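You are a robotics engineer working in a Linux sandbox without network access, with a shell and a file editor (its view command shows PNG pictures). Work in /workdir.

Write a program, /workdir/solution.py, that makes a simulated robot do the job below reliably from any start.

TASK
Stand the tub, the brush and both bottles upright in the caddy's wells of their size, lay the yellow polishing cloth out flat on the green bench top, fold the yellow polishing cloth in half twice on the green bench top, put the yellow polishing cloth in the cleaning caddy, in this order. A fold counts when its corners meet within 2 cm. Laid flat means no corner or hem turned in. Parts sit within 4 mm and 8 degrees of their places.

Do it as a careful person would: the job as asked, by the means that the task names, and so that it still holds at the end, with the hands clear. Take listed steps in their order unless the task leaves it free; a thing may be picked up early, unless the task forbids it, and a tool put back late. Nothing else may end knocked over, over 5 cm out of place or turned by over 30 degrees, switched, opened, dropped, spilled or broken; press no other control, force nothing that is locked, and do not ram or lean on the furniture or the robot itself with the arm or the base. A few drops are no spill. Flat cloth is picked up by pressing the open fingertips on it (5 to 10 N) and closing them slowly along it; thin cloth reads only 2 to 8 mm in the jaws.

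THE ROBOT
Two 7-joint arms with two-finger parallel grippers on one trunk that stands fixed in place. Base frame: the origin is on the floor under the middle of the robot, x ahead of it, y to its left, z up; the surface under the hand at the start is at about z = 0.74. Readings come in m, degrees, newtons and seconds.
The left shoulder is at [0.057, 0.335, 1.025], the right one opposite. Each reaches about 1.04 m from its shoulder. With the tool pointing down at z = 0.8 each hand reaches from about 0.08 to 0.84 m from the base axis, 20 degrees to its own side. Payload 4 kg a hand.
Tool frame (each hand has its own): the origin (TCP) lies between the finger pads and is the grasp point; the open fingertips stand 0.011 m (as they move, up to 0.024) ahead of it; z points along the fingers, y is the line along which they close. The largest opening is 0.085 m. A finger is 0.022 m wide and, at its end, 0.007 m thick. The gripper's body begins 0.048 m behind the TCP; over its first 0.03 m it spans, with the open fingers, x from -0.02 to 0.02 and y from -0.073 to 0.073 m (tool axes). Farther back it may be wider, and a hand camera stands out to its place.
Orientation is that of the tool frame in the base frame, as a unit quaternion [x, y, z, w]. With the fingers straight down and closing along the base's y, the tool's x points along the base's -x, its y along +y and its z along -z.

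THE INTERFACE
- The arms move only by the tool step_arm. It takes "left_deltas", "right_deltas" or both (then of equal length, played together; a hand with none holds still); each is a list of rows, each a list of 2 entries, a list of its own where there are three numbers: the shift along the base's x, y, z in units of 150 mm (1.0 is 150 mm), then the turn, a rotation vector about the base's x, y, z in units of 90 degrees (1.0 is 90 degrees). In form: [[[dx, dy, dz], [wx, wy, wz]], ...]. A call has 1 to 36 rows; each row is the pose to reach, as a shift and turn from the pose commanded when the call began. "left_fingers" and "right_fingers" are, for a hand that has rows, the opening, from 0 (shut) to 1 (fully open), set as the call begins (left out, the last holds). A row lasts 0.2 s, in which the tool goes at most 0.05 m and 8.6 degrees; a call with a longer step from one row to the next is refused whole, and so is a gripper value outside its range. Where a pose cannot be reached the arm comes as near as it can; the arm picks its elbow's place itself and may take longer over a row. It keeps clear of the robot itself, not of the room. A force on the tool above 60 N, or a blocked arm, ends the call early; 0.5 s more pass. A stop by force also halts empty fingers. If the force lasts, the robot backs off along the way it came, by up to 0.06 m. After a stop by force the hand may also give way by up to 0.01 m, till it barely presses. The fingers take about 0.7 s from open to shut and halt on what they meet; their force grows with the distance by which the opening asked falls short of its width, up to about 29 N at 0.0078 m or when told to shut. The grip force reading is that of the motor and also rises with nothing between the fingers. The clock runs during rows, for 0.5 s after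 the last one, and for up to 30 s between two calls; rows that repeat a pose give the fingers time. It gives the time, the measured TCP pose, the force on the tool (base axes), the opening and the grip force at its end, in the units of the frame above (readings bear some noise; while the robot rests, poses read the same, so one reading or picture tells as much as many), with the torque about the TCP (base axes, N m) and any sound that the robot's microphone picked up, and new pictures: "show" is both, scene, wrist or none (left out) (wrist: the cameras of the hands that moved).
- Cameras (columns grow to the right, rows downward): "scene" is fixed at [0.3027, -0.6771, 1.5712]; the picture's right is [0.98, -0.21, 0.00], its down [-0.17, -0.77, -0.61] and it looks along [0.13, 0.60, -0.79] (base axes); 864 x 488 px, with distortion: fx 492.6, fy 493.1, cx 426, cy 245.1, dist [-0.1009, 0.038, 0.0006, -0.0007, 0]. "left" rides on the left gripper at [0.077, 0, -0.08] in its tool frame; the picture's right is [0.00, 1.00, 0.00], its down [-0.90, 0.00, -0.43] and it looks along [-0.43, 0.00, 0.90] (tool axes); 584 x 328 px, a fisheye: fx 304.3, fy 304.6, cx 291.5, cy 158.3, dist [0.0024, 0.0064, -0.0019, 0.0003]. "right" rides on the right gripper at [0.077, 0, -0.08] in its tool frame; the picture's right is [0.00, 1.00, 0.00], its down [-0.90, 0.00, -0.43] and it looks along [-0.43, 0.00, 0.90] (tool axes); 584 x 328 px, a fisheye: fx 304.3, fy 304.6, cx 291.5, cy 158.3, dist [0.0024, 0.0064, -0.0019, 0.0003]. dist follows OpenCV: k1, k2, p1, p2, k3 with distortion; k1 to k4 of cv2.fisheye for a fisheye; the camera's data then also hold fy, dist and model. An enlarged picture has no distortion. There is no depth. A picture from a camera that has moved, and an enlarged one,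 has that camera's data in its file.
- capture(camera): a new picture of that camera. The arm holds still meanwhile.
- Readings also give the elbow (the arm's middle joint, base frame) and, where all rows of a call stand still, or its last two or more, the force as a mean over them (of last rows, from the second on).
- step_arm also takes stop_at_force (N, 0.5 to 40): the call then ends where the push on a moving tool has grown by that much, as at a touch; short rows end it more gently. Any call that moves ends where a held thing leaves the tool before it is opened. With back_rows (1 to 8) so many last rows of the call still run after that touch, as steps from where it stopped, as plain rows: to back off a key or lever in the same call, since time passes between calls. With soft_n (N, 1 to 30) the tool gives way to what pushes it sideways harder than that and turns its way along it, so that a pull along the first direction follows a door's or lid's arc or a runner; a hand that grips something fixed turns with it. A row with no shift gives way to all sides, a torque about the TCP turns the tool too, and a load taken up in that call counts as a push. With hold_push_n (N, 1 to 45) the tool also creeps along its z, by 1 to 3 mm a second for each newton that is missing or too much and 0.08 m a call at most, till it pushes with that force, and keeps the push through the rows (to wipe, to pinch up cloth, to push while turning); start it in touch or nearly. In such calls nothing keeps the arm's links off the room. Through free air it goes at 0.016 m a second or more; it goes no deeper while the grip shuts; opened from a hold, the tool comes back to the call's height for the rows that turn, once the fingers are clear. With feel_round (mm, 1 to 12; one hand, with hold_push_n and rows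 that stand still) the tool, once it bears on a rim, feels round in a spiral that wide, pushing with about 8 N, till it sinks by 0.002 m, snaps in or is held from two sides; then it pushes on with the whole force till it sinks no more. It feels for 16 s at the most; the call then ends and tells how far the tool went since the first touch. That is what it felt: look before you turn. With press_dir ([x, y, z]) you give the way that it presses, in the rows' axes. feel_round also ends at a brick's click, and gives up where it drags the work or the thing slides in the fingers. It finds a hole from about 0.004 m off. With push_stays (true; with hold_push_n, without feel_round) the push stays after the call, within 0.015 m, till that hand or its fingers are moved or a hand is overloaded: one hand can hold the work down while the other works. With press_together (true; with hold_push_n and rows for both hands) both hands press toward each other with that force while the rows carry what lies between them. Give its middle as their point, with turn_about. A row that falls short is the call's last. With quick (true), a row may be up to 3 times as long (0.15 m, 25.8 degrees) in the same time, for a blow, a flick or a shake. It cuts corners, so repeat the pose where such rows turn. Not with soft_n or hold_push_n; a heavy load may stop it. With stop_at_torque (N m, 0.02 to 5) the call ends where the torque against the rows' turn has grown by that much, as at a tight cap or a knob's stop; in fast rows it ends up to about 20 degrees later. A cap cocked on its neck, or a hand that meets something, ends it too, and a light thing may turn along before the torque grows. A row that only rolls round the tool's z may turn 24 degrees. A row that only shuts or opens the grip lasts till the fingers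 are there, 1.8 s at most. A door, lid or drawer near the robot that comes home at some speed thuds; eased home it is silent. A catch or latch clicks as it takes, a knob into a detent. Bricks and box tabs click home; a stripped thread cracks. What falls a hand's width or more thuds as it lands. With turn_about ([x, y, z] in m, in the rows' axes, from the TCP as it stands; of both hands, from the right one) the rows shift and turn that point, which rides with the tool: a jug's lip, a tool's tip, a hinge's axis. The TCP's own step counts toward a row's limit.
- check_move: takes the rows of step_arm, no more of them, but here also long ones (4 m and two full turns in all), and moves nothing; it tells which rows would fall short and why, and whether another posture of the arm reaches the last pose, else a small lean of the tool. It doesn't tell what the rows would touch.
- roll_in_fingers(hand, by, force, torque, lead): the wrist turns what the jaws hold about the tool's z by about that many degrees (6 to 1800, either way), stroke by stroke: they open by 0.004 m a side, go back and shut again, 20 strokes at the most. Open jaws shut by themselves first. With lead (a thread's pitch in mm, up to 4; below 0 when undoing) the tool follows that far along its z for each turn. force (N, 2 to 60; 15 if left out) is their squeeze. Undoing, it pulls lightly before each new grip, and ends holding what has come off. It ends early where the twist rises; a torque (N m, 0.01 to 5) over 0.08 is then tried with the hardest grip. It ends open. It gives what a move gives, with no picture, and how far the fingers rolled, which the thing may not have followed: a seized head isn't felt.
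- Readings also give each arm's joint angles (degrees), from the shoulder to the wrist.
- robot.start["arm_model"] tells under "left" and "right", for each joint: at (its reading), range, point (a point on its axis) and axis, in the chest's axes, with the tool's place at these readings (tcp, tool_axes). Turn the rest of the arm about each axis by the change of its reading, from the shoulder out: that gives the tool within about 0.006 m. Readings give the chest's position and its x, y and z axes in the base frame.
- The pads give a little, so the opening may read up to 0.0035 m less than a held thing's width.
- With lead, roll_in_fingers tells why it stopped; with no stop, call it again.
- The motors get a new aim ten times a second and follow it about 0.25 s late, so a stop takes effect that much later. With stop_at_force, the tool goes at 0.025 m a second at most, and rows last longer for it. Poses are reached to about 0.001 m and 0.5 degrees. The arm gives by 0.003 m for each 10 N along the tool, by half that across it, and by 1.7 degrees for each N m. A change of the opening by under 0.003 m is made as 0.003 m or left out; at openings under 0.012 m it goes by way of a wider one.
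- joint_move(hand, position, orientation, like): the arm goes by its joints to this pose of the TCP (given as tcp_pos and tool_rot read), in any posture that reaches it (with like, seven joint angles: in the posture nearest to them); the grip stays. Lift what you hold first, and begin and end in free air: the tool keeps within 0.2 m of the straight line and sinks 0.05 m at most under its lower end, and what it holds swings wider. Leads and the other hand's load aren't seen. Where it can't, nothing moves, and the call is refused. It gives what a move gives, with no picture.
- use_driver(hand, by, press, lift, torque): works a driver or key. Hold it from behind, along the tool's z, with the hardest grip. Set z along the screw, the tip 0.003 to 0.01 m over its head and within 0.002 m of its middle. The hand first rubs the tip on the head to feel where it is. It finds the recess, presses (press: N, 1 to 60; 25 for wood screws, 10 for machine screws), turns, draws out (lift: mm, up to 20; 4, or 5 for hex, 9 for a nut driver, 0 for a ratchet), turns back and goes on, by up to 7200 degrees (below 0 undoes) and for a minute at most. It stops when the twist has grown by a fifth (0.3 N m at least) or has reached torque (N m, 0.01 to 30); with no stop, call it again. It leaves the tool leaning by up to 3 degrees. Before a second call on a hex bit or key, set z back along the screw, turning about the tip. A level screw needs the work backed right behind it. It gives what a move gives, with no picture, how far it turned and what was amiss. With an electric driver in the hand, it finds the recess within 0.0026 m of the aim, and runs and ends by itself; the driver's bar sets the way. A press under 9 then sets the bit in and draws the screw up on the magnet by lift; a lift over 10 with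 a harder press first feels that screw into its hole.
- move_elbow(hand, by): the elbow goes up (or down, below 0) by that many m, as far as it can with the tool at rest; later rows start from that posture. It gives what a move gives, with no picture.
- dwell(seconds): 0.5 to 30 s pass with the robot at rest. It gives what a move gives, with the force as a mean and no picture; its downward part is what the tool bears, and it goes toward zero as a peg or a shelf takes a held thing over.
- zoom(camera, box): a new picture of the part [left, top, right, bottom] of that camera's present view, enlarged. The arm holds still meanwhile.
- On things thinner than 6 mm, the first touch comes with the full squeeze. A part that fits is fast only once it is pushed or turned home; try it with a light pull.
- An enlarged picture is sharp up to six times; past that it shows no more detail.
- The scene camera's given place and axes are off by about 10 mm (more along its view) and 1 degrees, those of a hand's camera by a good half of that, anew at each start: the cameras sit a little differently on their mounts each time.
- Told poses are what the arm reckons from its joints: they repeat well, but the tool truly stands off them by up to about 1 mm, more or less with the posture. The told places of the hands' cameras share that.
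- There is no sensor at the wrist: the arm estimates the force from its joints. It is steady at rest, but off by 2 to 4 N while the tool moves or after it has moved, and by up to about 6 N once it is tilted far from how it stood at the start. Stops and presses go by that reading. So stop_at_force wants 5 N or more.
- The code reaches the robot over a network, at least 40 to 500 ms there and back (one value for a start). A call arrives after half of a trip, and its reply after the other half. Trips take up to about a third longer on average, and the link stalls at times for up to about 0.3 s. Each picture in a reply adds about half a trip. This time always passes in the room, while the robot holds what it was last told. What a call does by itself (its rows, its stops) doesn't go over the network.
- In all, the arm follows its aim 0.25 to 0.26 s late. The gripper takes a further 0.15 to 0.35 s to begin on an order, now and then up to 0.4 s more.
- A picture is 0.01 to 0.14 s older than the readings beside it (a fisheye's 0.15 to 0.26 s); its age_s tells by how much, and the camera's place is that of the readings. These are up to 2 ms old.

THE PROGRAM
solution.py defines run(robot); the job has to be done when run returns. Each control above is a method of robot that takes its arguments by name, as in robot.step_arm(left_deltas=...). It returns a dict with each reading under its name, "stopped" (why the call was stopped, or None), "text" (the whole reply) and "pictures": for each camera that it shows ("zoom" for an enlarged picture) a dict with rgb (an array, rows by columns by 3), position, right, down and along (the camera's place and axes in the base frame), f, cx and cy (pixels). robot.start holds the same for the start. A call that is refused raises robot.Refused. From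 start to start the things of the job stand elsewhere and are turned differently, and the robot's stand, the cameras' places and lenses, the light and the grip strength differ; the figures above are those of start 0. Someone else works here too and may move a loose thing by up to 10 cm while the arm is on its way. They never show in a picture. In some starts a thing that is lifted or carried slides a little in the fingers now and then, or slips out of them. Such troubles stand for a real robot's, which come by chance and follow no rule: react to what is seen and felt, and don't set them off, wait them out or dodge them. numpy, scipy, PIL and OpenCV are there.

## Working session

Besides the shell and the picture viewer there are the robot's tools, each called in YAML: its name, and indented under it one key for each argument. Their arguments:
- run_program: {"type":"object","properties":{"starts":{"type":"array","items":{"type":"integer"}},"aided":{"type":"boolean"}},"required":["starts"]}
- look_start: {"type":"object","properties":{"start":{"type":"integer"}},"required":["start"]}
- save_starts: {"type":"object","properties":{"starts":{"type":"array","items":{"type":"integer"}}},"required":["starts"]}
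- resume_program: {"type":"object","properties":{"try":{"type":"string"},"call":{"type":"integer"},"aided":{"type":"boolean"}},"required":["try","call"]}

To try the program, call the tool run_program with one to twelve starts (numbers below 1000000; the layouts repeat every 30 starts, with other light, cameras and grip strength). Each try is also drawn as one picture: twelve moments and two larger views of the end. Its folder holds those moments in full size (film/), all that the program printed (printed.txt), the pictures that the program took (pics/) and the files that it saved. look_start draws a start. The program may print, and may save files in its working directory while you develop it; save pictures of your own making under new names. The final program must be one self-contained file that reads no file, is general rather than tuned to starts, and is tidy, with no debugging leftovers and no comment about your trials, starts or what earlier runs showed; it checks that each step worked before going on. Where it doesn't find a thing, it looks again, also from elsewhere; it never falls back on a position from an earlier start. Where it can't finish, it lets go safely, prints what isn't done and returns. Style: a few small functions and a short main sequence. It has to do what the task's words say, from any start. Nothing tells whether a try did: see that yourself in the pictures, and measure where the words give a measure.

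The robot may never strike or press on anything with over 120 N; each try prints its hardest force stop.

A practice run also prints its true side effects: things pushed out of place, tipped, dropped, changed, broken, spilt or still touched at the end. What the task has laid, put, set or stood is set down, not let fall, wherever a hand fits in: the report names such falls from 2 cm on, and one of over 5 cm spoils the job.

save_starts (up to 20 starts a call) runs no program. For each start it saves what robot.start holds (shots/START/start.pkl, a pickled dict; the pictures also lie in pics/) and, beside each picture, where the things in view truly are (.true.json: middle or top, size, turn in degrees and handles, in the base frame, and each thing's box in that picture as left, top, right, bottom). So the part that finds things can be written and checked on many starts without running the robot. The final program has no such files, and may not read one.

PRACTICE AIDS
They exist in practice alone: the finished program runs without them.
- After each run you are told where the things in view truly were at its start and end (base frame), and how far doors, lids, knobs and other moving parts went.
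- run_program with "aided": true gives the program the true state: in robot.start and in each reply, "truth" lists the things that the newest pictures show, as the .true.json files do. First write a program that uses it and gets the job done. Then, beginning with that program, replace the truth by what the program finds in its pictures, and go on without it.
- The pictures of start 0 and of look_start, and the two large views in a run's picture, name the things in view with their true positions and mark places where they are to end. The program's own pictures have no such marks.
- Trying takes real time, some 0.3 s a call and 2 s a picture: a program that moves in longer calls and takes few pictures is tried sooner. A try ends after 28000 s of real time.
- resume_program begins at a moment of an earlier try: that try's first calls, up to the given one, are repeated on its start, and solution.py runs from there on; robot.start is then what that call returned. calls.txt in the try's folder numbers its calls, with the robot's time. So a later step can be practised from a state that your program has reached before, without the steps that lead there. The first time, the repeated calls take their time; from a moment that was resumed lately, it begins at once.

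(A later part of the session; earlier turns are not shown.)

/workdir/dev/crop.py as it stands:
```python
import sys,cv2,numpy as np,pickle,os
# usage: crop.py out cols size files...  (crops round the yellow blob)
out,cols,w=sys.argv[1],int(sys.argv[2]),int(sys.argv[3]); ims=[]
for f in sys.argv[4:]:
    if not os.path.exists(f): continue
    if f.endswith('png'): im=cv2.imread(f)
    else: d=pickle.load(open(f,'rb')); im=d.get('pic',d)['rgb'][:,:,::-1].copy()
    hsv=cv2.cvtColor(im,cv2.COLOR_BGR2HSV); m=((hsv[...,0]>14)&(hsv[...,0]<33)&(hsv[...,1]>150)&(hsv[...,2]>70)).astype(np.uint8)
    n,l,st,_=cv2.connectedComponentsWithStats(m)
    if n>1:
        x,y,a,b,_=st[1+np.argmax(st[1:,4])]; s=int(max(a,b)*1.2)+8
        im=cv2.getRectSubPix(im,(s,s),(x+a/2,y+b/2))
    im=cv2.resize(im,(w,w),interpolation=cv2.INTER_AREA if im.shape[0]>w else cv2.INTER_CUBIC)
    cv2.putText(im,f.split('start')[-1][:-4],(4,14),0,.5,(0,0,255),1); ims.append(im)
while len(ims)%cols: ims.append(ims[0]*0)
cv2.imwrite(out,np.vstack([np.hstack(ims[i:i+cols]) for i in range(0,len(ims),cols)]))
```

run_program:
  starts: [4,5,6,7,8,9,11,12,13,15,17,23]
  aided: true

```text
start 4: the program ran to its end; ended at 296 s after 122 calls; force stops 0; side effects: none; picture: runs/037_start4/film.png
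truly, at the start (base frame, m): cleaning caddy middle [0.44, 0.063, 0.754], turned -92.0 degrees; green swab tub middle [0.258, 0.167, 0.78], turned -92.0 degrees; blue screen spray middle [0.252, 0.037, 0.792], turned -92.0 degrees; red keyboard brush middle [0.255, 0.099, 0.78], turned -92.0 degrees; orange dropper bottle middle [0.25, -0.021, 0.779], turned -92.0 degrees; yellow polishing cloth middle [0.395, -0.337, 0.759], its own corners [[0.462, -0.36, 0.741], [0.472, -0.266, 0.741], [0.305, -0.354, 0.741], [0.391, -0.463, 0.741]], 25% lying open; green bench top top [0.53, -0.355, 0.74], turned -90.0 degrees; cleaning caddy top [0.441, 0.097, 0.744], turned -92.0 degrees; bottle tray middle [0.254, 0.079, 0.744], turned -92.0 degrees
truly, at the end (base frame, m): cleaning caddy middle [0.44, 0.063, 0.754], turned -92.0 degrees; green swab tub middle [0.258, 0.167, 0.78], turned -92.0 degrees; blue screen spray middle [0.252, 0.037, 0.792], turned -92.0 degrees; red keyboard brush middle [0.255, 0.099, 0.78], turned -92.0 degrees; orange dropper bottle middle [0.25, -0.021, 0.779], turned -92.0 degrees; yellow polishing cloth middle [0.447, 0.109, 0.753], its own corners [[0.524, 0.042, 0.745], [0.52, 0.039, 0.758], [0.511, 0.032, 0.755], [0.544, 0.082, 0.763]], 24% lying open; green bench top top [0.53, -0.355, 0.74], turned -90.0 degrees; cleaning caddy top [0.441, 0.097, 0.744], turned -92.0 degrees; bottle tray middle [0.254, 0.079, 0.744], turned -92.0 degrees

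start 5: the program ran to its end; ended at 277 s after 114 calls; force stops 0; side effects: none; picture: runs/037_start5/film.png
truly, at the start (base frame, m): cleaning caddy middle [0.555, 0.17, 0.754], turned -90.0 degrees; green swab tub middle [0.361, 0.256, 0.78], turned -90.0 degrees; blue screen spray middle [0.361, 0.126, 0.792], turned -90.0 degrees; red keyboard brush middle [0.361, 0.188, 0.78], turned -90.0 degrees; orange dropper bottle middle [0.36, 0.068, 0.779], turned -90.0 degrees; yellow polishing cloth middle [0.495, -0.237, 0.759], its own corners [[0.562, -0.26, 0.741], [0.572, -0.166, 0.741], [0.405, -0.254, 0.741], [0.491, -0.363, 0.741]], 25% lying open; green bench top top [0.63, -0.255, 0.74], turned -90.0 degrees; cleaning caddy top [0.555, 0.204, 0.744], turned -90.0 degrees; bottle tray middle [0.361, 0.168, 0.744], turned -90.0 degrees
truly, at the end (base frame, m): cleaning caddy middle [0.555, 0.17, 0.754], turned -90.0 degrees; green swab tub middle [0.361, 0.256, 0.78], turned -90.0 degrees; blue screen spray middle [0.361, 0.126, 0.792], turned -90.0 degrees; red keyboard brush middle [0.361, 0.188, 0.78], turned -90.0 degrees; orange dropper bottle middle [0.36, 0.068, 0.779], turned -90.0 degrees; yellow polishing cloth middle [0.561, 0.211, 0.749], its own corners [[0.637, 0.136, 0.747], [0.633, 0.136, 0.759], [0.621, 0.131, 0.75], [0.629, 0.138, 0.745]], 25% lying open; green bench top top [0.63, -0.255, 0.74], turned -90.0 degrees; cleaning caddy top [0.555, 0.204, 0.744], turned -90.0 degrees; bottle tray middle [0.361, 0.168, 0.744], turned -90.0 degrees

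start 6: the program ran to its end; ended at 270 s after 108 calls; force stops 0; side effects: none; picture: runs/037_start6/film.png
truly, at the start (base frame, m): cleaning caddy middle [0.549, 0.18, 0.754], turned -90.0 degrees; green swab tub middle [0.351, 0.28, 0.78], turned -88.0 degrees; blue screen spray middle [0.355, 0.15, 0.792], turned -88.0 degrees; red keyboard brush middle [0.353, 0.212, 0.78], turned -88.0 degrees; orange dropper bottle middle [0.357, 0.092, 0.779], turned -88.0 degrees; yellow polishing cloth middle [0.495, -0.237, 0.759], its own corners [[0.562, -0.26, 0.741], [0.572, -0.166, 0.741], [0.405, -0.254, 0.741], [0.491, -0.363, 0.741]], 25% lying open; green bench top top [0.63, -0.255, 0.74], turned -90.0 degrees; cleaning caddy top [0.549, 0.214, 0.744], turned -90.0 degrees; bottle tray middle [0.354, 0.192, 0.744], turned -88.0 degrees
truly, at the end (base frame, m): cleaning caddy middle [0.549, 0.18, 0.754], turned -90.0 degrees; green swab tub middle [0.351, 0.28, 0.78], turned -88.0 degrees; blue screen spray middle [0.355, 0.15, 0.792], turned -88.0 degrees; red keyboard brush middle [0.353, 0.212, 0.78], turned -88.0 degrees; orange dropper bottle middle [0.357, 0.092, 0.779], turned -88.0 degrees; yellow polishing cloth middle [0.554, 0.219, 0.753], its own corners [[0.636, 0.155, 0.746], [0.62, 0.14, 0.759], [0.608, 0.139, 0.749], [0.638, 0.165, 0.748]], 23% lying open; green bench top top [0.63, -0.255, 0.74], turned -90.0 degrees; cleaning caddy top [0.549, 0.214, 0.744], turned -90.0 degrees; bottle tray middle [0.354, 0.192, 0.744], turned -88.0 degrees

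start 7: the program ran to its end; ended at 288 s after 114 calls; force stops 0; side effects: none; picture: runs/037_start7/film.png
truly, at the start (base frame, m): cleaning caddy middle [0.44, 0.168, 0.754], turned -88.0 degrees; green swab tub middle [0.268, 0.258, 0.78], turned -90.0 degrees; blue screen spray middle [0.268, 0.128, 0.792], turned -90.0 degrees; red keyboard brush middle [0.268, 0.19, 0.78], turned -90.0 degrees; orange dropper bottle middle [0.268, 0.07, 0.779], turned -90.0 degrees; yellow polishing cloth middle [0.395, -0.237, 0.759], its own corners [[0.462, -0.26, 0.741], [0.472, -0.166, 0.741], [0.305, -0.254, 0.741], [0.391, -0.363, 0.741]], 25% lying open; green bench top top [0.53, -0.255, 0.74], turned -90.0 degrees; cleaning caddy top [0.439, 0.202, 0.744], turned -88.0 degrees; bottle tray middle [0.268, 0.17, 0.744], turned -90.0 degrees
truly, at the end (base frame, m): cleaning caddy middle [0.44, 0.168, 0.754], turned -88.0 degrees; green swab tub middle [0.268, 0.258, 0.78], turned -90.0 degrees; blue screen spray middle [0.268, 0.128, 0.792], turned -90.0 degrees; red keyboard brush middle [0.268, 0.19, 0.78], turned -90.0 degrees; orange dropper bottle middle [0.268, 0.07, 0.779], turned -90.0 degrees; yellow polishing cloth middle [0.44, 0.204, 0.749], its own corners [[0.514, 0.12, 0.745], [0.505, 0.125, 0.764], [0.494, 0.117, 0.754], [0.517, 0.145, 0.745]], 26% lying open; green bench top top [0.53, -0.255, 0.74], turned -90.0 degrees; cleaning caddy top [0.439, 0.202, 0.744], turned -88.0 degrees; bottle tray middle [0.268, 0.17, 0.744], turned -90.0 degrees

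start 8: the program ran to its end; ended at 322 s after 136 calls; force stops 0; side effects: none; picture: runs/037_start8/film.png
truly, at the start (base frame, m): cleaning caddy middle [0.6, 0.162, 0.754], turned -90.0 degrees; green swab tub middle [0.403, 0.246, 0.78], turned -90.0 degrees; blue screen spray middle [0.404, 0.116, 0.792], turned -90.0 degrees; red keyboard brush middle [0.404, 0.178, 0.78], turned -90.0 degrees; orange dropper bottle middle [0.405, 0.058, 0.779], turned -90.0 degrees; yellow polishing cloth middle [0.545, -0.237, 0.759], its own corners [[0.612, -0.26, 0.741], [0.622, -0.166, 0.741], [0.455, -0.254, 0.741], [0.541, -0.363, 0.741]], 25% lying open; green bench top top [0.68, -0.255, 0.74], turned -90.0 degrees; cleaning caddy top [0.6, 0.196, 0.744], turned -90.0 degrees; bottle tray middle [0.404, 0.158, 0.744], turned -90.0 degrees
truly, at the end (base frame, m): cleaning caddy middle [0.6, 0.162, 0.754], turned -90.0 degrees; green swab tub middle [0.403, 0.246, 0.78], turned -90.0 degrees; blue screen spray middle [0.404, 0.116, 0.792], turned -90.0 degrees; red keyboard brush middle [0.404, 0.178, 0.78], turned -90.0 degrees; orange dropper bottle middle [0.405, 0.058, 0.779], turned -90.0 degrees; yellow polishing cloth middle [0.606, 0.206, 0.752], its own corners [[0.686, 0.142, 0.748], [0.683, 0.137, 0.76], [0.671, 0.125, 0.755], [0.687, 0.151, 0.746]], 24% lying open; green bench top top [0.68, -0.255, 0.74], turned -90.0 degrees; cleaning caddy top [0.6, 0.196, 0.744], turned -90.0 degrees; bottle tray middle [0.404, 0.158, 0.744], turned -90.0 degrees

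start 9: the program ran to its end; ended at 257 s after 108 calls; force stops 0; side effects: none; picture: runs/037_start9/film.png
truly, at the start (base frame, m): cleaning caddy middle [0.502, 0.157, 0.754], turned -88.0 degrees; green swab tub middle [0.311, 0.287, 0.78], turned -88.0 degrees; blue screen spray middle [0.315, 0.157, 0.792], turned -88.0 degrees; red keyboard brush middle [0.313, 0.219, 0.78], turned -88.0 degrees; orange dropper bottle middle [0.317, 0.099, 0.779], turned -88.0 degrees; yellow polishing cloth middle [0.445, -0.237, 0.759], its own corners [[0.512, -0.26, 0.741], [0.522, -0.166, 0.741], [0.355, -0.254, 0.741], [0.441, -0.363, 0.741]], 25% lying open; green bench top top [0.58, -0.255, 0.74], turned -90.0 degrees; cleaning caddy top [0.501, 0.191, 0.744], turned -88.0 degrees; bottle tray middle [0.314, 0.199, 0.744], turned -88.0 degrees
truly, at the end (base frame, m): cleaning caddy middle [0.502, 0.157, 0.754], turned -88.0 degrees; green swab tub middle [0.311, 0.287, 0.78], turned -88.0 degrees; blue screen spray middle [0.315, 0.157, 0.792], turned -88.0 degrees; red keyboard brush middle [0.313, 0.219, 0.78], turned -88.0 degrees; orange dropper bottle middle [0.317, 0.099, 0.779], turned -88.0 degrees; yellow polishing cloth middle [0.496, 0.195, 0.75], its own corners [[0.569, 0.117, 0.746], [0.566, 0.118, 0.759], [0.567, 0.122, 0.759], [0.565, 0.122, 0.745]], 24% lying open; green bench top top [0.58, -0.255, 0.74], turned -90.0 degrees; cleaning caddy top [0.501, 0.191, 0.744], turned -88.0 degrees; bottle tray middle [0.314, 0.199, 0.744], turned -88.0 degrees

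start 11: the program ran to its end; ended at 262 s after 116 calls; force stops 0; side effects: none; picture: runs/037_start11/film.png
truly, at the start (base frame, m): cleaning caddy middle [0.555, 0.22, 0.754], turned -90.0 degrees; green swab tub middle [0.363, 0.331, 0.78], turned -90.0 degrees; blue screen spray middle [0.362, 0.201, 0.792], turned -90.0 degrees; red keyboard brush middle [0.363, 0.263, 0.78], turned -90.0 degrees; orange dropper bottle middle [0.362, 0.143, 0.779], turned -90.0 degrees; yellow polishing cloth middle [0.495, -0.187, 0.759], its own corners [[0.562, -0.21, 0.741], [0.572, -0.116, 0.741], [0.405, -0.204, 0.741], [0.491, -0.313, 0.741]], 25% lying open; green bench top top [0.63, -0.205, 0.74], turned -90.0 degrees; cleaning caddy top [0.555, 0.254, 0.744], turned -90.0 degrees; bottle tray middle [0.362, 0.243, 0.744], turned -90.0 degrees
truly, at the end (base frame, m): cleaning caddy middle [0.555, 0.22, 0.754], turned -90.0 degrees; green swab tub middle [0.363, 0.331, 0.78], turned -90.0 degrees; blue screen spray middle [0.362, 0.201, 0.792], turned -90.0 degrees; red keyboard brush middle [0.363, 0.263, 0.78], turned -90.0 degrees; orange dropper bottle middle [0.362, 0.143, 0.779], turned -90.0 degrees; yellow polishing cloth middle [0.562, 0.254, 0.751], its own corners [[0.621, 0.172, 0.745], [0.624, 0.176, 0.755], [0.628, 0.174, 0.757], [0.625, 0.188, 0.745]], 24% lying open; green bench top top [0.63, -0.205, 0.74], turned -90.0 degrees; cleaning caddy top [0.555, 0.254, 0.744], turned -90.0 degrees; bottle tray middle [0.362, 0.243, 0.744], turned -90.0 degrees

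start 12: the program ran to its end; ended at 187 s after 67 calls; force stops 0; side effects: none; picture: runs/037_start12/film.png
truly, at the start (base frame, m): cleaning caddy middle [0.443, 0.207, 0.754], turned -91.0 degrees; green swab tub middle [0.257, 0.243, 0.78], turned -93.0 degrees; blue screen spray middle [0.25, 0.113, 0.792], turned -93.0 degrees; red keyboard brush middle [0.253, 0.175, 0.78], turned -93.0 degrees; orange dropper bottle middle [0.247, 0.055, 0.779], turned -93.0 degrees; yellow polishing cloth middle [0.395, -0.237, 0.759], its own corners [[0.462, -0.26, 0.741], [0.472, -0.166, 0.741], [0.305, -0.254, 0.741], [0.391, -0.363, 0.741]], 25% lying open; green bench top top [0.53, -0.255, 0.74], turned -90.0 degrees; cleaning caddy top [0.444, 0.241, 0.744], turned -91.0 degrees; bottle tray middle [0.252, 0.155, 0.744], turned -93.0 degrees
truly, at the end (base frame, m): cleaning caddy middle [0.443, 0.207, 0.754], turned -91.0 degrees; green swab tub middle [0.257, 0.243, 0.78], turned -93.0 degrees; blue screen spray middle [0.25, 0.113, 0.792], turned -93.0 degrees; red keyboard brush middle [0.253, 0.175, 0.78], turned -93.0 degrees; orange dropper bottle middle [0.247, 0.055, 0.779], turned -93.0 degrees; yellow polishing cloth middle [0.515, -0.154, 0.741], its own corners [[0.37, -0.325, 0.741], [0.353, -0.007, 0.741], [0.654, 0.011, 0.744], [0.639, -0.272, 0.741]], 98% lying open; green bench top top [0.53, -0.255, 0.74], turned -90.0 degrees; cleaning caddy top [0.444, 0.241, 0.744], turned -91.0 degrees

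start 13: the program ran to its end; ended at 320 s after 125 calls; force stops 0; side effects: none; picture: runs/037_start13/film.png
truly, at the start (base frame, m): cleaning caddy middle [0.495, 0.158, 0.754], turned -91.0 degrees; green swab tub middle [0.308, 0.288, 0.78], turned -90.0 degrees; blue screen spray middle [0.309, 0.158, 0.792], turned -90.0 degrees; red keyboard brush middle [0.308, 0.22, 0.78], turned -90.0 degrees; orange dropper bottle middle [0.309, 0.1, 0.779], turned -90.0 degrees; yellow polishing cloth middle [0.445, -0.237, 0.759], its own corners [[0.512, -0.26, 0.741], [0.522, -0.166, 0.741], [0.355, -0.254, 0.741], [0.441, -0.363, 0.741]], 25% lying open; green bench top top [0.58, -0.255, 0.74], turned -90.0 degrees; cleaning caddy top [0.496, 0.192, 0.744], turned -91.0 degrees; bottle tray middle [0.308, 0.2, 0.744], turned -90.0 degrees
truly, at the end (base frame, m): cleaning caddy middle [0.495, 0.158, 0.754], turned -91.0 degrees; green swab tub middle [0.308, 0.288, 0.78], turned -90.0 degrees; blue screen spray middle [0.309, 0.158, 0.792], turned -90.0 degrees; red keyboard brush middle [0.308, 0.22, 0.78], turned -90.0 degrees; orange dropper bottle middle [0.309, 0.1, 0.779], turned -90.0 degrees; yellow polishing cloth middle [0.487, 0.193, 0.751], its own corners [[0.562, 0.121, 0.745], [0.563, 0.122, 0.754], [0.569, 0.126, 0.759], [0.548, 0.119, 0.745]], 24% lying open; green bench top top [0.58, -0.255, 0.74], turned -90.0 degrees; cleaning caddy top [0.496, 0.192, 0.744], turned -91.0 degrees; bottle tray middle [0.308, 0.2, 0.744], turned -90.0 degrees

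start 15: the program ran to its end; ended at 289 s after 114 calls; force stops 0; side effects: none; picture: runs/037_start15/film.png
truly, at the start (base frame, m): cleaning caddy middle [0.499, 0.114, 0.754], turned -90.0 degrees; green swab tub middle [0.324, 0.199, 0.78], turned -91.0 degrees; blue screen spray middle [0.32, 0.069, 0.792], turned -91.0 degrees; red keyboard brush middle [0.322, 0.131, 0.78], turned -91.0 degrees; orange dropper bottle middle [0.319, 0.011, 0.779], turned -91.0 degrees; yellow polishing cloth middle [0.445, -0.287, 0.759], its own corners [[0.512, -0.31, 0.741], [0.522, -0.216, 0.741], [0.355, -0.304, 0.741], [0.441, -0.413, 0.741]], 25% lying open; green bench top top [0.58, -0.305, 0.74], turned -90.0 degrees; cleaning caddy top [0.5, 0.148, 0.744], turned -90.0 degrees; bottle tray middle [0.321, 0.111, 0.744], turned -91.0 degrees
truly, at the end (base frame, m): cleaning caddy middle [0.499, 0.114, 0.754], turned -90.0 degrees; green swab tub middle [0.324, 0.199, 0.78], turned -91.0 degrees; blue screen spray middle [0.32, 0.069, 0.792], turned -91.0 degrees; red keyboard brush middle [0.322, 0.131, 0.78], turned -91.0 degrees; orange dropper bottle middle [0.319, 0.011, 0.779], turned -91.0 degrees; yellow polishing cloth middle [0.517, 0.158, 0.749], its own corners [[0.603, 0.103, 0.768], [0.584, 0.083, 0.761], [0.577, 0.079, 0.759], [0.603, 0.102, 0.745]], 28% lying open; green bench top top [0.58, -0.305, 0.74], turned -90.0 degrees; cleaning caddy top [0.5, 0.148, 0.744], turned -90.0 degrees; bottle tray middle [0.321, 0.111, 0.744], turned -91.0 degrees

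start 17: the program ran to its end; ended at 307 s after 116 calls; force stops 0; side effects: none; picture: runs/037_start17/film.png
truly, at the start (base frame, m): cleaning caddy middle [0.543, 0.221, 0.754], turned -87.0 degrees; green swab tub middle [0.362, 0.31, 0.78], turned -94.0 degrees; blue screen spray middle [0.353, 0.18, 0.792], turned -94.0 degrees; red keyboard brush middle [0.357, 0.242, 0.78], turned -94.0 degrees; orange dropper bottle middle [0.349, 0.122, 0.779], turned -94.0 degrees; yellow polishing cloth middle [0.495, -0.187, 0.759], its own corners [[0.562, -0.21, 0.741], [0.572, -0.116, 0.741], [0.405, -0.204, 0.741], [0.491, -0.313, 0.741]], 25% lying open; green bench top top [0.63, -0.205, 0.74], turned -90.0 degrees; cleaning caddy top [0.542, 0.255, 0.744], turned -87.0 degrees; bottle tray middle [0.356, 0.222, 0.744], turned -94.0 degrees
truly, at the end (base frame, m): cleaning caddy middle [0.543, 0.221, 0.754], turned -87.0 degrees; green swab tub middle [0.362, 0.31, 0.78], turned -94.0 degrees; blue screen spray middle [0.353, 0.18, 0.792], turned -94.0 degrees; red keyboard brush middle [0.357, 0.242, 0.78], turned -94.0 degrees; orange dropper bottle middle [0.349, 0.122, 0.779], turned -94.0 degrees; yellow polishing cloth middle [0.554, 0.258, 0.751], its own corners [[0.629, 0.181, 0.745], [0.628, 0.187, 0.756], [0.615, 0.184, 0.751], [0.597, 0.22, 0.745]], 23% lying open; green bench top top [0.63, -0.205, 0.74], turned -90.0 degrees; cleaning caddy top [0.542, 0.255, 0.744], turned -87.0 degrees; bottle tray middle [0.356, 0.222, 0.744], turned -94.0 degrees

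start 23: the program ran to its end; ended at 179 s after 64 calls; force stops 0; side effects: none; picture: runs/037_start23/film.png
truly, at the start (base frame, m): cleaning caddy middle [0.505, 0.27, 0.754], turned -90.0 degrees; green swab tub middle [0.331, 0.367, 0.78], turned -91.0 degrees; blue screen spray middle [0.329, 0.237, 0.792], turned -91.0 degrees; red keyboard brush middle [0.33, 0.299, 0.78], turned -91.0 degrees; orange dropper bottle middle [0.327, 0.179, 0.779], turned -91.0 degrees; yellow polishing cloth middle [0.445, -0.137, 0.759], its own corners [[0.512, -0.16, 0.741], [0.522, -0.066, 0.741], [0.355, -0.154, 0.741], [0.441, -0.263, 0.741]], 25% lying open; green bench top top [0.58, -0.155, 0.74], turned -90.0 degrees; cleaning caddy top [0.505, 0.304, 0.744], turned -90.0 degrees; bottle tray middle [0.33, 0.279, 0.744], turned -91.0 degrees
truly, at the end (base frame, m): cleaning caddy middle [0.505, 0.27, 0.754], turned -90.0 degrees; green swab tub middle [0.331, 0.367, 0.78], turned -91.0 degrees; blue screen spray middle [0.329, 0.237, 0.792], turned -91.0 degrees; red keyboard brush middle [0.33, 0.299, 0.78], turned -91.0 degrees; orange dropper bottle middle [0.327, 0.179, 0.779], turned -91.0 degrees; yellow polishing cloth middle [0.531, -0.075, 0.742], its own corners [[0.369, -0.229, 0.741], [0.392, 0.086, 0.741], [0.662, 0.079, 0.748], [0.656, -0.222, 0.741]], 93% lying open; green bench top top [0.58, -0.155, 0.74], turned -90.0 degrees; cleaning caddy top [0.505, 0.304, 0.744], turned -90.0 degrees; bottle tray middle [0.33, 0.279, 0.744], turned -91.0 degrees
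```

```bash
cd /workdir; python3 dev/t_fl.py 037 2>&1 | cut -c1-140; grep -h "RESULT   aim" runs/037_*/log.txt
```

```text
== 4 ["(0.002, True) ('asym', 0.085, 0.035, 8)"] []
   before  a [   1   -1 -320 -316] v [-3  3  1 -1] z [1 1 1 1] max 321
   pinched a [ -17  -18 -302 -301] v [-7 -1  2  3] z [ 1  2 10 18] max 285 hand -300 g6.3/21 3.8/33
   back    a [-13 -15 -62 -62] v [-7 -1 -5 -5] z [ 1  2 18 26] max 54 hand -61 g6.3/21 3.8/32
   open    a [-14 -15 -33 -26] v [-8 -1 -8 -8] z [ 2  1 22 19] max 29
   prepress a [-13 -14 -19 -15] v [-10  -3 -10 -12] z [2 1 7 6] max 10
   press   a [-13 -14 -19 -14] v [-10  -3 -10 -12] z [1 0 3 2] max 9
   swept   a [ -6  -5 -12  -9] v [-11  -3 -11 -12] z [ 2  1 13 14] max 16
   done    a [ -6  -5 -12  -9] v [-11  -3 -11 -12] z [ 2  1 13 14] max 16
   tbefore a [ -6  -5 -12  -9] v [-11  -3 -11 -12] z [ 2  1 13 14] max 16
   tpress  a [ -6  -6 -12  -9] v [-11  -3 -11 -12] z [ 2  1 13 14] max 15
   tmid    a [-21 -20 -28 -25] v [-16  -8 -17 -17] z [ 3  2 14 14] max 16
   tpinched a [  1  -1 -13  -2] v [-5  2 -9 -5] z [ 2  1 15 15] max 21 hand -90 g11.2/30 12.9/25
   thang   a [ 98 122  78  93] v [-66 -34 -78 -71] z [141 117 161 146] max 61 hand 0 g11.2/30 12.9/26
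   tlaid   a [ 96 115  82  93] v [-66 -25 -78 -71] z [ 5 25 17 18] max 62
   topen   a [ 98 115  85  94] v [-66 -25 -78 -70] z [ 5 25 14 18] max 61
   tdone   a [ 95 115  82  91] v [-63 -23 -73 -66] z [ 5 23 15 18] max 60
== 5 ["(0.002, False) ('asym', 0.062, 0.025, 8)"] []
   before  a [   3   -3 -318 -314] v [-3  3  2 -2] z [1 1 1 1] max 320
   pinched a [ -11  -16 -299 -298] v [0 5 2 0] z [ 1  1  9 14] max 287 hand -298 g4.8/43 3.5/43
   back    a [-10 -14 -56 -56] v [0 6 4 2] z [ 1  1 19 24] max 51 hand -55 g4.8/43 3.5/43
   open    a [-10 -14 -21 -17] v [0 6 6 3] z [ 2  1 21 19] max 22
   swept   a [-10 -14 -12 -10] v [0 6 6 2] z [ 2  1 15 15] max 15
   done    a [-10 -14 -12 -10] v [0 6 6 2] z [ 2  1 15 15] max 15
   tbefore a [-10 -14 -12 -10] v [0 6 6 2] z [ 2  1 15 15] max 15
   tpress  a [-10 -14 -12 -10] v [0 6 6 2] z [ 2  1 15 15] max 15
   tmid    a [-17 -22 -19 -17] v [-2  3  2 -1] z [ 2  1 14 15] max 15
   tpinched a [-14 -20 -26 -15] v [-4  2 -7 -1] z [ 3  1 15 16] max 17 hand -120 g6.4/26 7.3/26
   thang   a [108 108  85 100] v [-70 -68 -84 -72] z [132 132 155 140] max 43 hand 0 g6.4/25 7.3/25
   tlaid   a [112 104  89 107] v [-76 -74 -86 -77] z [ 7  5 12 19] max 25
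   topen   a [114 106  98 110] v [-76 -74 -81 -76] z [ 6  5 10 19] max 17
   tdone   a [114 106  98 110] v [-76 -74 -81 -76] z [ 7  5 10 19] max 17
== 6 ["(0.002, False) ('sym', 0.085, 0.035, 22)"] []
   before  a [   3   -3 -317 -315] v [-2  2  1 -1] z [1 1 1 1] max 319
   pinched a [ -12  -12 -324 -295] v [-4  4  7 -3] z [1 1 1 9] max 312 hand -295 g6.1/11 2.6/19
   back    a [  -9   -9 -127  -55] v [-4  4 56 -8] z [ 1  1  7 19] max 133 hand -57 g6.1/12 2.6/20
   open    a [  -9   -9 -128  -26] v [-6  4 55 -8] z [ 1  1  6 21] max 133
   swept   a [ -9  -8 -24 -17] v [-12  -2  -7 -13] z [ 1  1 10 16] max 20
   done    a [ -9  -8 -24 -17] v [-12  -2  -7 -13] z [ 1  1 10 16] max 20
   tbefore a [ -9  -8 -24 -17] v [-12  -2  -7 -13] z [ 1  1 10 16] max 20
   tpinched a [-49 -47 -65 -59] v [-11  -1  -7 -12] z [ 1  1 10 17] max 22 hand -116 g13.4/12 36.5/9
   thang   a [95 95 59 73] v [-59 -49 -73 -79] z [130 130 166 152] max 48 hand 0 g9.3/19 6.4/12
   tlaid   a [93 95 62 73] v [-72 -61 -85 -84] z [ 7  7 11 22] max 40
   topen   a [96 98 67 78] v [-70 -59 -84 -83] z [ 6  8  9 20] max 39
   tdone   a [96 98 67 79] v [-69 -59 -84 -84] z [ 6  8  9 19] max 39
== 7 ["(0.002, False) ('asym', 0.042, 0.015, 8)"] []
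   before  a [   3   -3 -320 -314] v [-3  3  2 -2] z [1 1 1 1] max 323
   pinched a [ -12  -18 -300 -301] v [-7 -1  3 -1] z [ 1  1 11 15] max 288 hand -299 g6.7/27 8.9/23
   back    a [ -9 -13 -60 -60] v [-9 -2 -5 -9] z [ 1  1 21 25] max 55 hand -59 g6.7/27 4.3/10
   open    a [ -9 -13 -37 -28] v [-10  -2  -6 -11] z [ 2  1 22 22] max 34
   swept   a [-10 -13 -18 -16] v [-11  -4  -8 -12] z [ 2  1 15 16] max 17
   done    a [-10 -13 -18 -16] v [-11  -4  -8 -12] z [ 2  1 15 16] max 17
   tbefore a [-10 -13 -18 -16] v [-11  -4  -8 -12] z [ 2  1 15 16] max 17
   tpress  a [-10 -13 -18 -16] v [-11  -4  -9 -12] z [ 2  1 15 16] max 17
   tpinched a [-13 -16 -31 -22] v [-14  -6 -18 -15] z [ 1  1 12 19] max 21 hand -138 g3.1/33 5.5/21
   thang   a [135 150 106 120] v [-81 -58 -90 -79] z [105  90 134 120] max 61 hand 0 g3.1/33 5.5/21
   tlaid   a [126 130 106 118] v [-88 -63 -91 -83] z [ 5  5 15 24] max 37
   topen   a [126 130 106 118] v [-88 -63 -91 -83] z [ 5  5 14 24] max 37
   tdone   a [126 130 106 118] v [-88 -63 -91 -83] z [ 5  5 14 24] max 37
== 8 ["(0.002, True) ('asym', 0.085, 0.035, 16)"] []
   before  a [   4   -4 -314 -313] v [-3  3  2 -2] z [1 1 1 1] max 318
   pinched a [ -10  -16 -296 -297] v [ 3  8  2 -2] z [ 1  1  9 14] max 287 hand -296 g6.4/39 4.0/39
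   back    a [ -6 -12 -56 -56] v [ 4  9  2 -3] z [ 2  2 19 24] max 54 hand -55 g6.4/39 4.0/38
   open    a [ -6 -12 -19 -17] v [3 8 3 0] z [ 3  1 18 20] max 21
   prepress a [ -6 -13 -12  -7] v [3 8 3 0] z [3 1 7 6] max 11
   press   a [ -6 -12 -11  -6] v [4 9 3 0] z [1 0 3 1] max 11
   swept   a [ 1 -5 -6 -1] v [ 4  9  2 -1] z [ 3  1 13 14] max 16
   done    a [ 1 -5 -6 -1] v [ 4  9  2 -1] z [ 3  1 13 14] max 16
   tbefore a [ 1 -5 -6 -1] v [ 4  9  2 -1] z [ 3  1 13 14] max 16
   tpress  a [ 0 -6 -7 -4] v [3 9 2 0] z [ 3  1 13 14] max 15
   tmid    a [ -6 -12 -16 -10] v [4 9 2 0] z [ 3  1 12 15] max 16
   tpinched a [ -2  -8 -11  -5] v [5 9 0 1] z [ 3  1 11 14] max 15 hand -89 g8.0/34 7.6/22
   thang   a [93 93 66 86] v [-52 -47 -65 -57] z [145 145 172 152] max 45 hand 0 g7.6/34 7.6/22
   tlaid   a [95 95 75 90] v [-61 -51 -78 -66] z [ 7  6 18 21] max 35
   topen   a [97 97 81 94] v [-60 -51 -77 -66] z [ 7  6 15 20] max 31
   tdone   a [97 98 81 94] v [-60 -51 -77 -65] z [ 8  6 15 20] max 31
== 9 ["(0.002, False) ('sym', 0.085, 0.035, 10)"] []
   before  a [   4   -4 -320 -314] v [-2  2  2 -2] z [1 1 1 1] max 323
   pinched a [ -12  -18 -299 -299] v [-2  4  5 -2] z [ 1  1  9 14] max 287 hand -299 g4.1/35 4.1/35
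   back    a [ -9 -16 -56 -56] v [-2  3  2 -4] z [ 2  1 18 23] max 50 hand -56 g4.1/34 4.1/35
   open    a [ -9 -16 -22 -17] v [-2  3  9 -1] z [ 3  1 21 19] max 24
   swept   a [ -7 -13  -7  -9] v [-4  2  5 -4] z [ 3  1 14 15] max 15
   done    a [ -7 -13  -7  -9] v [-4  2  5 -4] z [ 3  1 14 15] max 15
   tbefore a [ -7 -13  -7  -9] v [-4  2  5 -4] z [ 3  1 14 15] max 15
   tpinched a [-49 -56 -51 -51] v [-2  2  4 -1] z [ 3  1 15 15] max 15 hand -122 g8.1/34 9.6/31
   thang   a [81 81 72 77] v [-66 -60 -71 -71] z [159 159 168 163] max 35 hand 0 g8.1/34 8.9/29
   tlaid   a [80 76 77 76] v [-80 -74 -74 -78] z [ 6  5 20 19] max 15
   topen   a [80 76 78 76] v [-81 -75 -75 -79] z [ 6  5 20 19] max 15
   tdone   a [80 76 78 77] v [-80 -75 -75 -79] z [ 6  5 19 19] max 14
== 11 ["(0.002, False) ('asym', 0.085, 0.035, 8)"] []
   before  a [   1   -1 -319 -311] v [-1  1 -2  2] z [2 1 1 3] max 320
   pinched a [ -19  -20 -302 -303] v [-4 -4 -2  5] z [ 2  1 12 13] max 284 hand -305 g2.4/22 3.2/23
   back    a [-13 -14 -59 -60] v [-3 -3 -7  0] z [ 2  1 22 23] max 52 hand -62 g2.4/22 3.2/22
   open    a [-12 -14 -30 -20] v [-4 -3 -8 -3] z [ 2  1 19 18] max 24
   swept   a [-6 -7 -4 -5] v [-14 -11 -17 -18] z [ 2  1 13 11] max 13
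   done    a [-6 -7 -4 -5] v [-14 -11 -17 -18] z [ 2  1 13 11] max 13
   tbefore a [-6 -7 -4 -5] v [-14 -11 -17 -18] z [ 2  1 13 11] max 13
   tpress  a [-6 -7 -6 -6] v [-14 -11 -18 -17] z [ 2  1 14 13] max 14
   tmid    a [-21 -23 -21 -21] v [-13 -11 -17 -17] z [ 3  1 14 12] max 14
   tpinched a [-12 -14 -13 -12] v [-16 -14 -18 -18] z [ 3  1 14 12] max 13 hand -74 g6.0/15 9.6/21
   thang   a [78 76 75 76] v [-65 -69 -74 -63] z [161 163 164 163] max 37 hand 0 g5.6/14 9.2/20
   tlaid   a [72 76 79 75] v [-87 -71 -85 -83] z [ 5  5 18 15] max 19
   topen   a [75 79 82 79] v [-87 -71 -85 -83] z [ 5  5 17 15] max 18
   tdone   a [76 80 83 79] v [-87 -71 -85 -83] z [ 5  5 17 15] max 18
== 12 [] []
== 13 ["(0.002, True) ('sym', 0.085, 0.035, 22)"] []
   before  a [   8   -8 -322 -311] v [ 1 -1  6 -6] z [1 1 7 1] max 329
   pinched a [ -13  -25 -301 -300] v [-3 -3  6  1] z [1 1 8 8] max 288 hand -300 g11.9/23 3.2/23
   back    a [-11 -25 -58 -58] v [-6 -5  4 -1] z [ 2  1 17 18] max 50 hand -58 g11.9/23 3.2/23
   open    a [-12 -25 -18 -33] v [-6 -5 10 -3] z [ 2  1 23 23] max 30
   prepress a [  0 -14   6   1] v [ 0  0  7 -3] z [ 1  1 13  2] max 24
   press   a [  0 -13   7   2] v [ 0  0  7 -3] z [1 0 3 3] max 21
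   swept   a [ 9 -4 15  9] v [ 1  1  8 -2] z [ 1  1 13  9] max 24
   done    a [ 9 -4 15  9] v [ 1  1  8 -2] z [ 1  1 13  9] max 24
   tbefore a [ 9 -4 15  9] v [ 1  1  8 -2] z [ 1  1 13  9] max 24
   tpinched a [-23 -36 -17 -22] v [ 1  1  6 -3] z [ 1  1 11  9] max 22 hand -114 g17.8/8 53.2/10
   thang   a [81 72 81 76] v [-65 -63 -70 -71] z [148 157 148 153] max 22 hand 0 g8.4/23 9.5/20
   tlaid   a [74 60 83 75] v [-81 -81 -78 -80] z [ 5  5 16 11] max 25
   topen   a [75 61 84 76] v [-82 -82 -77 -80] z [ 5  5 17 11] max 26
   tdone   a [75 61 83 76] v [-81 -82 -77 -80] z [ 5  5 19 14] max 26
== 15 ["(0.002, False) ('asym', 0.042, 0.015, 8)"] []
   before  a [   2   -2 -319 -315] v [-2  2  2 -2] z [1 1 1 1] max 320
   pinched a [ -13  -17 -299 -300] v [-4  1  1 -3] z [ 1  1 10 15] max 286 hand -299 g6.7/18 4.4/22
   back    a [-12 -16 -58 -59] v [-3  2 -1 -6] z [ 1  1 18 23] max 52 hand -57 g7.0/17 4.8/23
   open    a [-12 -16 -42 -25] v [-3  2 -3 -7] z [ 2  1 22 20] max 36
   swept   a [-11 -14 -21 -17] v [-4  1 -4 -9] z [ 2  1 15 16] max 18
   done    a [-11 -14 -21 -17] v [-4  1 -4 -9] z [ 2  1 15 16] max 18
   tbefore a [-11 -14 -21 -17] v [-4  1 -4 -9] z [ 2  1 15 16] max 18
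   tpress  a [-11 -14 -21 -17] v [-4  1 -4 -9] z [ 2  1 15 16] max 18
   tpinched a [  1  -3 -19  -8] v [ 7 12  0  1] z [ 2  1 15 18] max 24 hand -143 g11.1/22 3.0/5
   thang   a [164 160 110 123] v [-59 -47 -75 -62] z [ 76  80 130 117] max 78 hand 0 g11.1/22 3.0/6
   tlaid   a [156 149 121 128] v [-54 -56 -78 -75] z [26  5 18 21] max 43
   topen   a [156 156 130 137] v [-49 -50 -73 -69] z [28  5 19 21] max 37
   tdone   a [156 156 130 137] v [-49 -50 -73 -69] z [28  5 19 21] max 37
== 17 ["(0.002, False) ('asym', 0.085, 0.035, 16)"] []
   before  a [   3   -3 -316 -309] v [-3  3  1 -1] z [18 11  1  1] max 319
   pinched a [ -14  -19 -306 -292] v [-8 -2  2 -4] z [18 11  6 15] max 292 hand -294 g5.3/15 2.5/40
   back    a [-15 -19 -92 -51] v [-9 -3 16 -6] z [18 11 35 23] max 82 hand -52 g4.5/39 2.5/40
   open    a [-14 -17 -30 -30] v [-11  -7  -2  -4] z [13  9 23 22] max 20
   swept   a [-13 -15 -20 -15] v [-12  -8  -3  -5] z [ 8  5 15 16] max 13
   done    a [-13 -15 -20 -15] v [-12  -8  -3  -5] z [ 8  5 15 16] max 13
   tbefore a [-13 -15 -20 -15] v [-12  -8  -3  -5] z [ 8  5 15 16] max 13
   tpress  a [-14 -16 -21 -17] v [-12  -9  -3  -6] z [ 8  5 14 16] max 13
   tmid    a [-31 -33 -38 -33] v [-15 -11  -8  -7] z [ 9  6 14 16] max 11
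   tpinched a [ -8 -13 -18 -11] v [-10  -6  -5  -2] z [ 9  5 12 17] max 12 hand -94 g8.1/35 10.1/36
   thang   a [94 90 72 88] v [-68 -59 -73 -67] z [145 149 167 151] max 38 hand 0 g8.1/33 9.5/35
   tlaid   a [95 64 80 93] v [-76 -38 -74 -71] z [ 5  5 11 16] max 49
   topen   a [98 65 83 96] v [-77 -39 -74 -71] z [ 5  5 11 16] max 50
   tdone   a [98 65 84 97] v [-77 -39 -74 -71] z [ 5  5 11 16] max 50
== 23 [] []
RESULT   aim [-16.8  -0.9]
RESULT   aim [-19.4  -4.1]
RESULT   aim [-15.8   1.7]
RESULT   aim [-14.6   3.5]
RESULT   aim [-18.8  -1.5]
RESULT   aim [-15.    5.8]
RESULT   aim [-19.   -0.7]
RESULT   aim [-19.   -3.8]
RESULT   aim [-14.1   4.7]
RESULT   aim [-14.6   3.6]
```

```bash
cd /workdir; for s in 12 23 4 13 17 8; do echo == $s; grep -E "^RESULT (heap|spread|fold1|  grips|  pinched|  span)|Trying|Trouble" runs/037_start$s/log.txt | cut -c1-200; done
```

```text
== 12
RESULT heap 2 [170 218 214  50] [24 26 21 20] TRUE open 0.25 top 0.803 edges [125, 94, 188, 138] diag [157, 213] z [0, 0, 0, 0]
RESULT   grips [ 0.49 -0.14] [0.314, -0.24, 0.74, 11.181, 0.0, 0.0] -90 [0.399, -0.335, 0.74, -42.572, 0.0, 0.0] 0 [2, 3]
RESULT   pinched [0.0025, 0.0025]
RESULT   span 0.240 {'left': np.float64(-90.0), 'right': np.float64(-1.4210854715202004e-14)} [0.0025, 0.0025]
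RESULT spread 3 [294 301 313 313] [6 5 6 3] TRUE open 0.95 top 0.76 edges [310, 315, 306, 294] diag [439, 427] z [0, 0, 8, 0]
RESULT   grips [ 0.49  -0.145] [0.371, -0.029, 0.74, -92.671, 0.0, 0.0] [0.357, -0.312, 0.74, 87.329, 0.0, 0.0] [ 0.9989 -0.0466]
RESULT   pinched [0.0025, 0.0025]
RESULT spread 4 [313 314 311 303] [3 7 6 3] TRUE open 0.98 top 0.756 edges [287, 312, 315, 313] diag [427, 439] z [0, 0, 3, 0]
RESULT   grips [ 0.49  -0.145] [0.615, -0.005, 0.74, -91.467, 0.0, 0.0] [0.608, -0.286, 0.74, 88.533, 0.0, 0.0] [-0.9997  0.0256]
RESULT   pinched [0.0015, 0.0025]
RESULT spread 5 [309 313 314 312] [ 1  4  3 13] TRUE open 1.0 top 0.753 edges [286, 316, 313, 305] diag [448, 414] z [0, 0, 4, 0]
RESULT   grips [ 0.49  -0.145] [0.636, -0.002, 0.74, -87.448, 0.0, 0.0] [0.648, -0.28, 0.74, 92.552, 0.0, 0.0] [-0.999  -0.0445]
RESULT   pinched [0.0025, 0.0025]
RESULT spread 6 [309 306 315 314] [ 3  5  4 28] TRUE open 0.98 top 0.752 edges [274, 318, 301, 283] diag [439, 389] z [0, 0, 3, 0]
    else: raise Trouble("not flat")
<run_path>.Trouble: not flat
== 23
RESULT heap 1 [166 218 218  52] [21 29 20 18] TRUE open 0.25 top 0.803 edges [125, 94, 188, 138] diag [157, 213] z [0, 0, 0, 0]
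RESULT   grips [ 0.49  -0.075] [0.364, -0.136, 0.74, 8.151, 0.0, 0.0] -90 [0.448, -0.232, 0.74, -40.248, 0.0, 0.0] 0 [2, 3]
RESULT   pinched [0.0021, 0.0028]
RESULT   span 0.240 {'left': np.float64(-90.0), 'right': np.float64(-1.4210854715202004e-14)} [0.0024, 0.0028]
RESULT spread 2 [305 306 311 310] [2 3 5 3] TRUE open 0.97 top 0.752 edges [312, 311, 301, 308] diag [443, 429] z [0, 0, 2, 0]
RESULT   grips [ 0.49  -0.075] [0.665, 0.031, 0.74, -95.867, 0.0, 0.0] [0.636, -0.245, 0.74, 84.133, 0.0, 0.0] [-0.9948  0.1022]
RESULT   pinched [0.0024, 0.0024]
RESULT spread 3 [302 280 315 320] [5 3 7 7] TRUE open 0.94 top 0.761 edges [315, 313, 272, 312] diag [429, 427] z [0, 0, 5, 0]
RESULT   grips [ 0.49  -0.075] [0.656, 0.057, 0.74, -91.731, 0.0, 0.0] [0.647, -0.217, 0.74, 88.269, 0.0, 0.0] [-0.9995  0.0302]
RESULT   pinched [0.0032, 0.0024]
RESULT spread 4 [299 276 317 315] [ 6  4  7 11] TRUE open 0.92 top 0.756 edges [288, 315, 267, 308] diag [424, 410] z [0, 0, 4, 0]
RESULT   grips [ 0.49  -0.075] [0.649, 0.062, 0.74, -90.832, 0.0, 0.0] [0.645, -0.212, 0.74, 89.168, 0.0, 0.0] [-0.9999  0.0145]
RESULT   pinched [0.0035, 0.0032]
RESULT spread 5 [298 282 317 315] [ 8  6  6 18] TRUE open 0.93 top 0.76 edges [287, 315, 270, 301] diag [425, 405] z [0, 0, 7, 0]
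    else: raise Trouble("not flat")
<run_path>.Trouble: not flat
== 4
RESULT heap 2 [171 224 218  45] [25 29 23 19] TRUE open 0.25 top 0.803 edges [125, 94, 188, 138] diag [157, 213] z [0, 0, 0, 0]
RESULT   grips [ 0.49 -0.29] [0.313, -0.34, 0.74, 6.716, 14.0, 0.0] -90 [0.397, -0.436, 0.74, -40.226, 0.0, 0.0] 0 [2, 3]
RESULT   pinched [0.0021, 0.0028]
RESULT   span 0.240 {'left': np.float64(-90.0), 'right': np.float64(-1.0658141036401503e-14)} [0.0021, 0.0028]
RESULT spread 3 [284 310 319 313] [ 3  5 11 14] TRUE open 0.96 top 0.769 edges [309, 314, 304, 257] diag [440, 396] z [0, 0, 14, 0]
RESULT   grips [ 0.49 -0.29] [0.372, -0.179, 0.74, -93.466, 0.0, 0.0] [0.355, -0.461, 0.74, 86.534, 0.0, 0.0] [ 0.9982 -0.0605]
RESULT   pinched [0.0024, 0.0024]
RESULT spread 4 [314 310 311 312] [1 4 1 2] TRUE open 1.0 top 0.748 edges [313, 312, 311, 318] diag [446, 440] z [0, 0, 7, 0]
RESULT   pinched [0.0028, 0.0024]
RESULT fold1 8 [312 154 319 157] [1 7 5 1] TRUE open 0.52 top 0.756 edges [6, 316, 5, 319] diag [321, 314] z [0, 0, 0, 0]
RESULT   pinched [0.0063, 0.0038]
== 13
RESULT heap 1 [178 222 210  49] [27 30 20 19] TRUE open 0.25 top 0.803 edges [125, 94, 188, 138] diag [157, 213] z [0, 0, 0, 0]
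RESULT   grips [ 0.49 -0.19] [0.363, -0.237, 0.74, 8.175, 0.0, 0.0] -90 [0.448, -0.333, 0.74, -42.781, 0.0, 0.0] 0 [2, 3]
RESULT   pinched [0.0024, 0.0028]
RESULT   span 0.241 {'left': np.float64(-90.0), 'right': np.float64(-1.4210854715202004e-14)} [0.0024, 0.0028]
RESULT spread 2 [288 302 313 312] [9 5 8 4] TRUE open 0.94 top 0.756 edges [312, 313, 295, 299] diag [440, 422] z [0, 0, 3, 0]
RESULT   grips [ 0.49 -0.19] [0.389, -0.066, 0.74, -96.343, 0.0, 0.0] [0.358, -0.346, 0.74, 83.657, 0.0, 0.0] [ 0.9939 -0.1105]
RESULT   pinched [0.0024, 0.0024]
RESULT spread 3 [311 316 313 303] [4 6 4 2] TRUE open 1.0 top 0.756 edges [288, 313, 313, 312] diag [427, 439] z [0, 0, 0, 0]
RESULT   grips [ 0.49 -0.19] [0.611, -0.051, 0.74, -92.102, 0.0, 0.0] [0.601, -0.332, 0.74, 87.898, 0.0, 0.0] [-0.9993  0.0367]
RESULT   pinched [0.0028, 0.0024]
RESULT spread 4 [306 308 316 305] [4 3 3 6] TRUE open 0.98 top 0.755 edges [295, 318, 305, 303] diag [444, 419] z [0, 0, 0, 0]
RESULT   pinched [0.0024, 0.0024]
RESULT fold1 8 [151 312 156 325] [ 5  1 12  5] TRUE open 0.52 top 0.757 edges [16, 318, 16, 313] diag [329, 302] z [0, 0, 6, 0]
RESULT   pinched [0.0119, 0.0032]
RESULT   pinched [0.0178, 0.0532]
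== 17
RESULT heap 1 [ 35 195 244 174] [21 32 16 18] TRUE open 0.25 top 0.803 edges [125, 94, 188, 138] diag [157, 213] z [0, 0, 0, 0]
RESULT   grips [ 0.49  -0.125] [0.415, -0.187, 0.74, 8.933, 0.0, 0.0] -90 [0.5, -0.282, 0.74, -41.985, 0.0, 0.0] 0 [2, 3]
RESULT   pinched [0.0025, 0.0028]
RESULT   span 0.239 {'left': np.float64(-90.0), 'right': np.float64(0.0)} [0.0025, 0.0028]
RESULT spread 2 [307 306 309 310] [3 3 3 3] TRUE open 0.98 top 0.752 edges [317, 313, 304, 310] diag [441, 438] z [0, 0, 10, 2]
RESULT   grips [ 0.49 -0.13] [0.649, -0.008, 0.74, -82.976, 0.0, 0.0] [0.683, -0.284, 0.74, 97.024, 0.0, 0.0] [-0.9925 -0.1223]
RESULT   pinched [0.002, 0.002]
RESULT spread 3 [309 308 311 312] [3 4 4 7] TRUE open 0.99 top 0.751 edges [303, 315, 307, 301] diag [444, 422] z [0, 0, 0, 0]
RESULT   pinched [0.0028, 0.0028]
RESULT fold1 7 [156 312 152 317] [1 1 7 4] TRUE open 0.51 top 0.758 edges [10, 312, 7, 312] diag [319, 306] z [17, 0, 0, 10]
RESULT   pinched [0.0053, 0.0025]
== 8
RESULT heap 2 [168 220 216  49] [24 29 21 19] TRUE open 0.25 top 0.803 edges [125, 94, 188, 138] diag [157, 213] z [0, 0, 0, 0]
RESULT   grips [ 0.535 -0.185] [0.464, -0.239, 0.74, 9.287, 0.0, 0.0] -90 [0.549, -0.333, 0.74, -42.663, 0.0, 0.0] 0 [2, 3]
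RESULT   pinched [0.0024, 0.0027]
RESULT   span 0.239 {'left': np.float64(-89.99999999999999), 'right': np.float64(1.4210854715202004e-14)} [0.0024, 0.0027]
RESULT spread 3 [296 296 309 303] [5 4 7 8] TRUE open 0.94 top 0.754 edges [313, 312, 298, 292] diag [441, 418] z [2, 0, 8, 0]
RESULT   grips [ 0.535 -0.19 ] [0.474, -0.035, 0.74, -103.807, 0.0, 0.0] [0.407, -0.306, 0.74, 76.193, 0.0, 0.0] [ 0.9711 -0.2387]
RESULT   pinched [0.0024, 0.0024]
RESULT spread 4 [305 302 317 305] [3 4 4 3] TRUE open 0.99 top 0.75 edges [314, 312, 314, 305] diag [444, 435] z [0, 0, 2, 0]
RESULT   grips [ 0.535 -0.19 ] [0.653, -0.046, 0.74, -89.162, 0.5, -0.0] [0.657, -0.318, 0.74, 90.838, 0.0, 0.0] [-0.9999 -0.0146]
RESULT   pinched [0.0016, 0.0024]
RESULT spread 5 [311 310 314 305] [3 4 3 7] TRUE open 0.99 top 0.749 edges [306, 317, 315, 306] diag [444, 437] z [0, 0, 0, 0]
RESULT   pinched [0.0027, 0.0027]
RESULT fold1 9 [155 313 153 314] [1 1 5 5] TRUE open 0.52 top 0.755 edges [9, 316, 3, 310] diag [318, 309] z [0, 0, 0, 0]
RESULT   pinched [0.0064, 0.004]
```

```bash
cd /workdir
F=""; for s in 4 8 9 11; do for ph in tbefore tmid tpinched thang tlaid; do n=$(grep "PHASE f2 $ph" runs/037_start$s/log.txt | awk '{print $4}'); [ -z "$n" ] && n=$(grep "PHASE f2 tbefore" runs/037_start$s/log.txt | awk '{print $4}'); F="$F $(ls runs/037_start$s/$(printf %03d $n)_*.pkl)"; done; done; python3 dev/crop.py pics/v.png 5 330 $F; ls runs/037_start4 | head -50
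```

```text
001_search.pkl
002_search.pkl
003_search.pkl
004_search.pkl
005_drape.pkl
006_search.pkl
007_search.pkl
008_search.pkl
009_m.pkl
010_flip.pkl
011_m.pkl
012_m.pkl
013_m.pkl
014_m.pkl
015_m.pkl
016_search.pkl
017_search.pkl
018_search.pkl
019_m.pkl
020_m.pkl
021_m.pkl
022_m.pkl
023_m.pkl
024_m.pkl
025_m.pkl
026_search.pkl
027_search.pkl
028_search.pkl
calls.txt
film
film.png
log.txt
pics
printed.txt
solution.py
```

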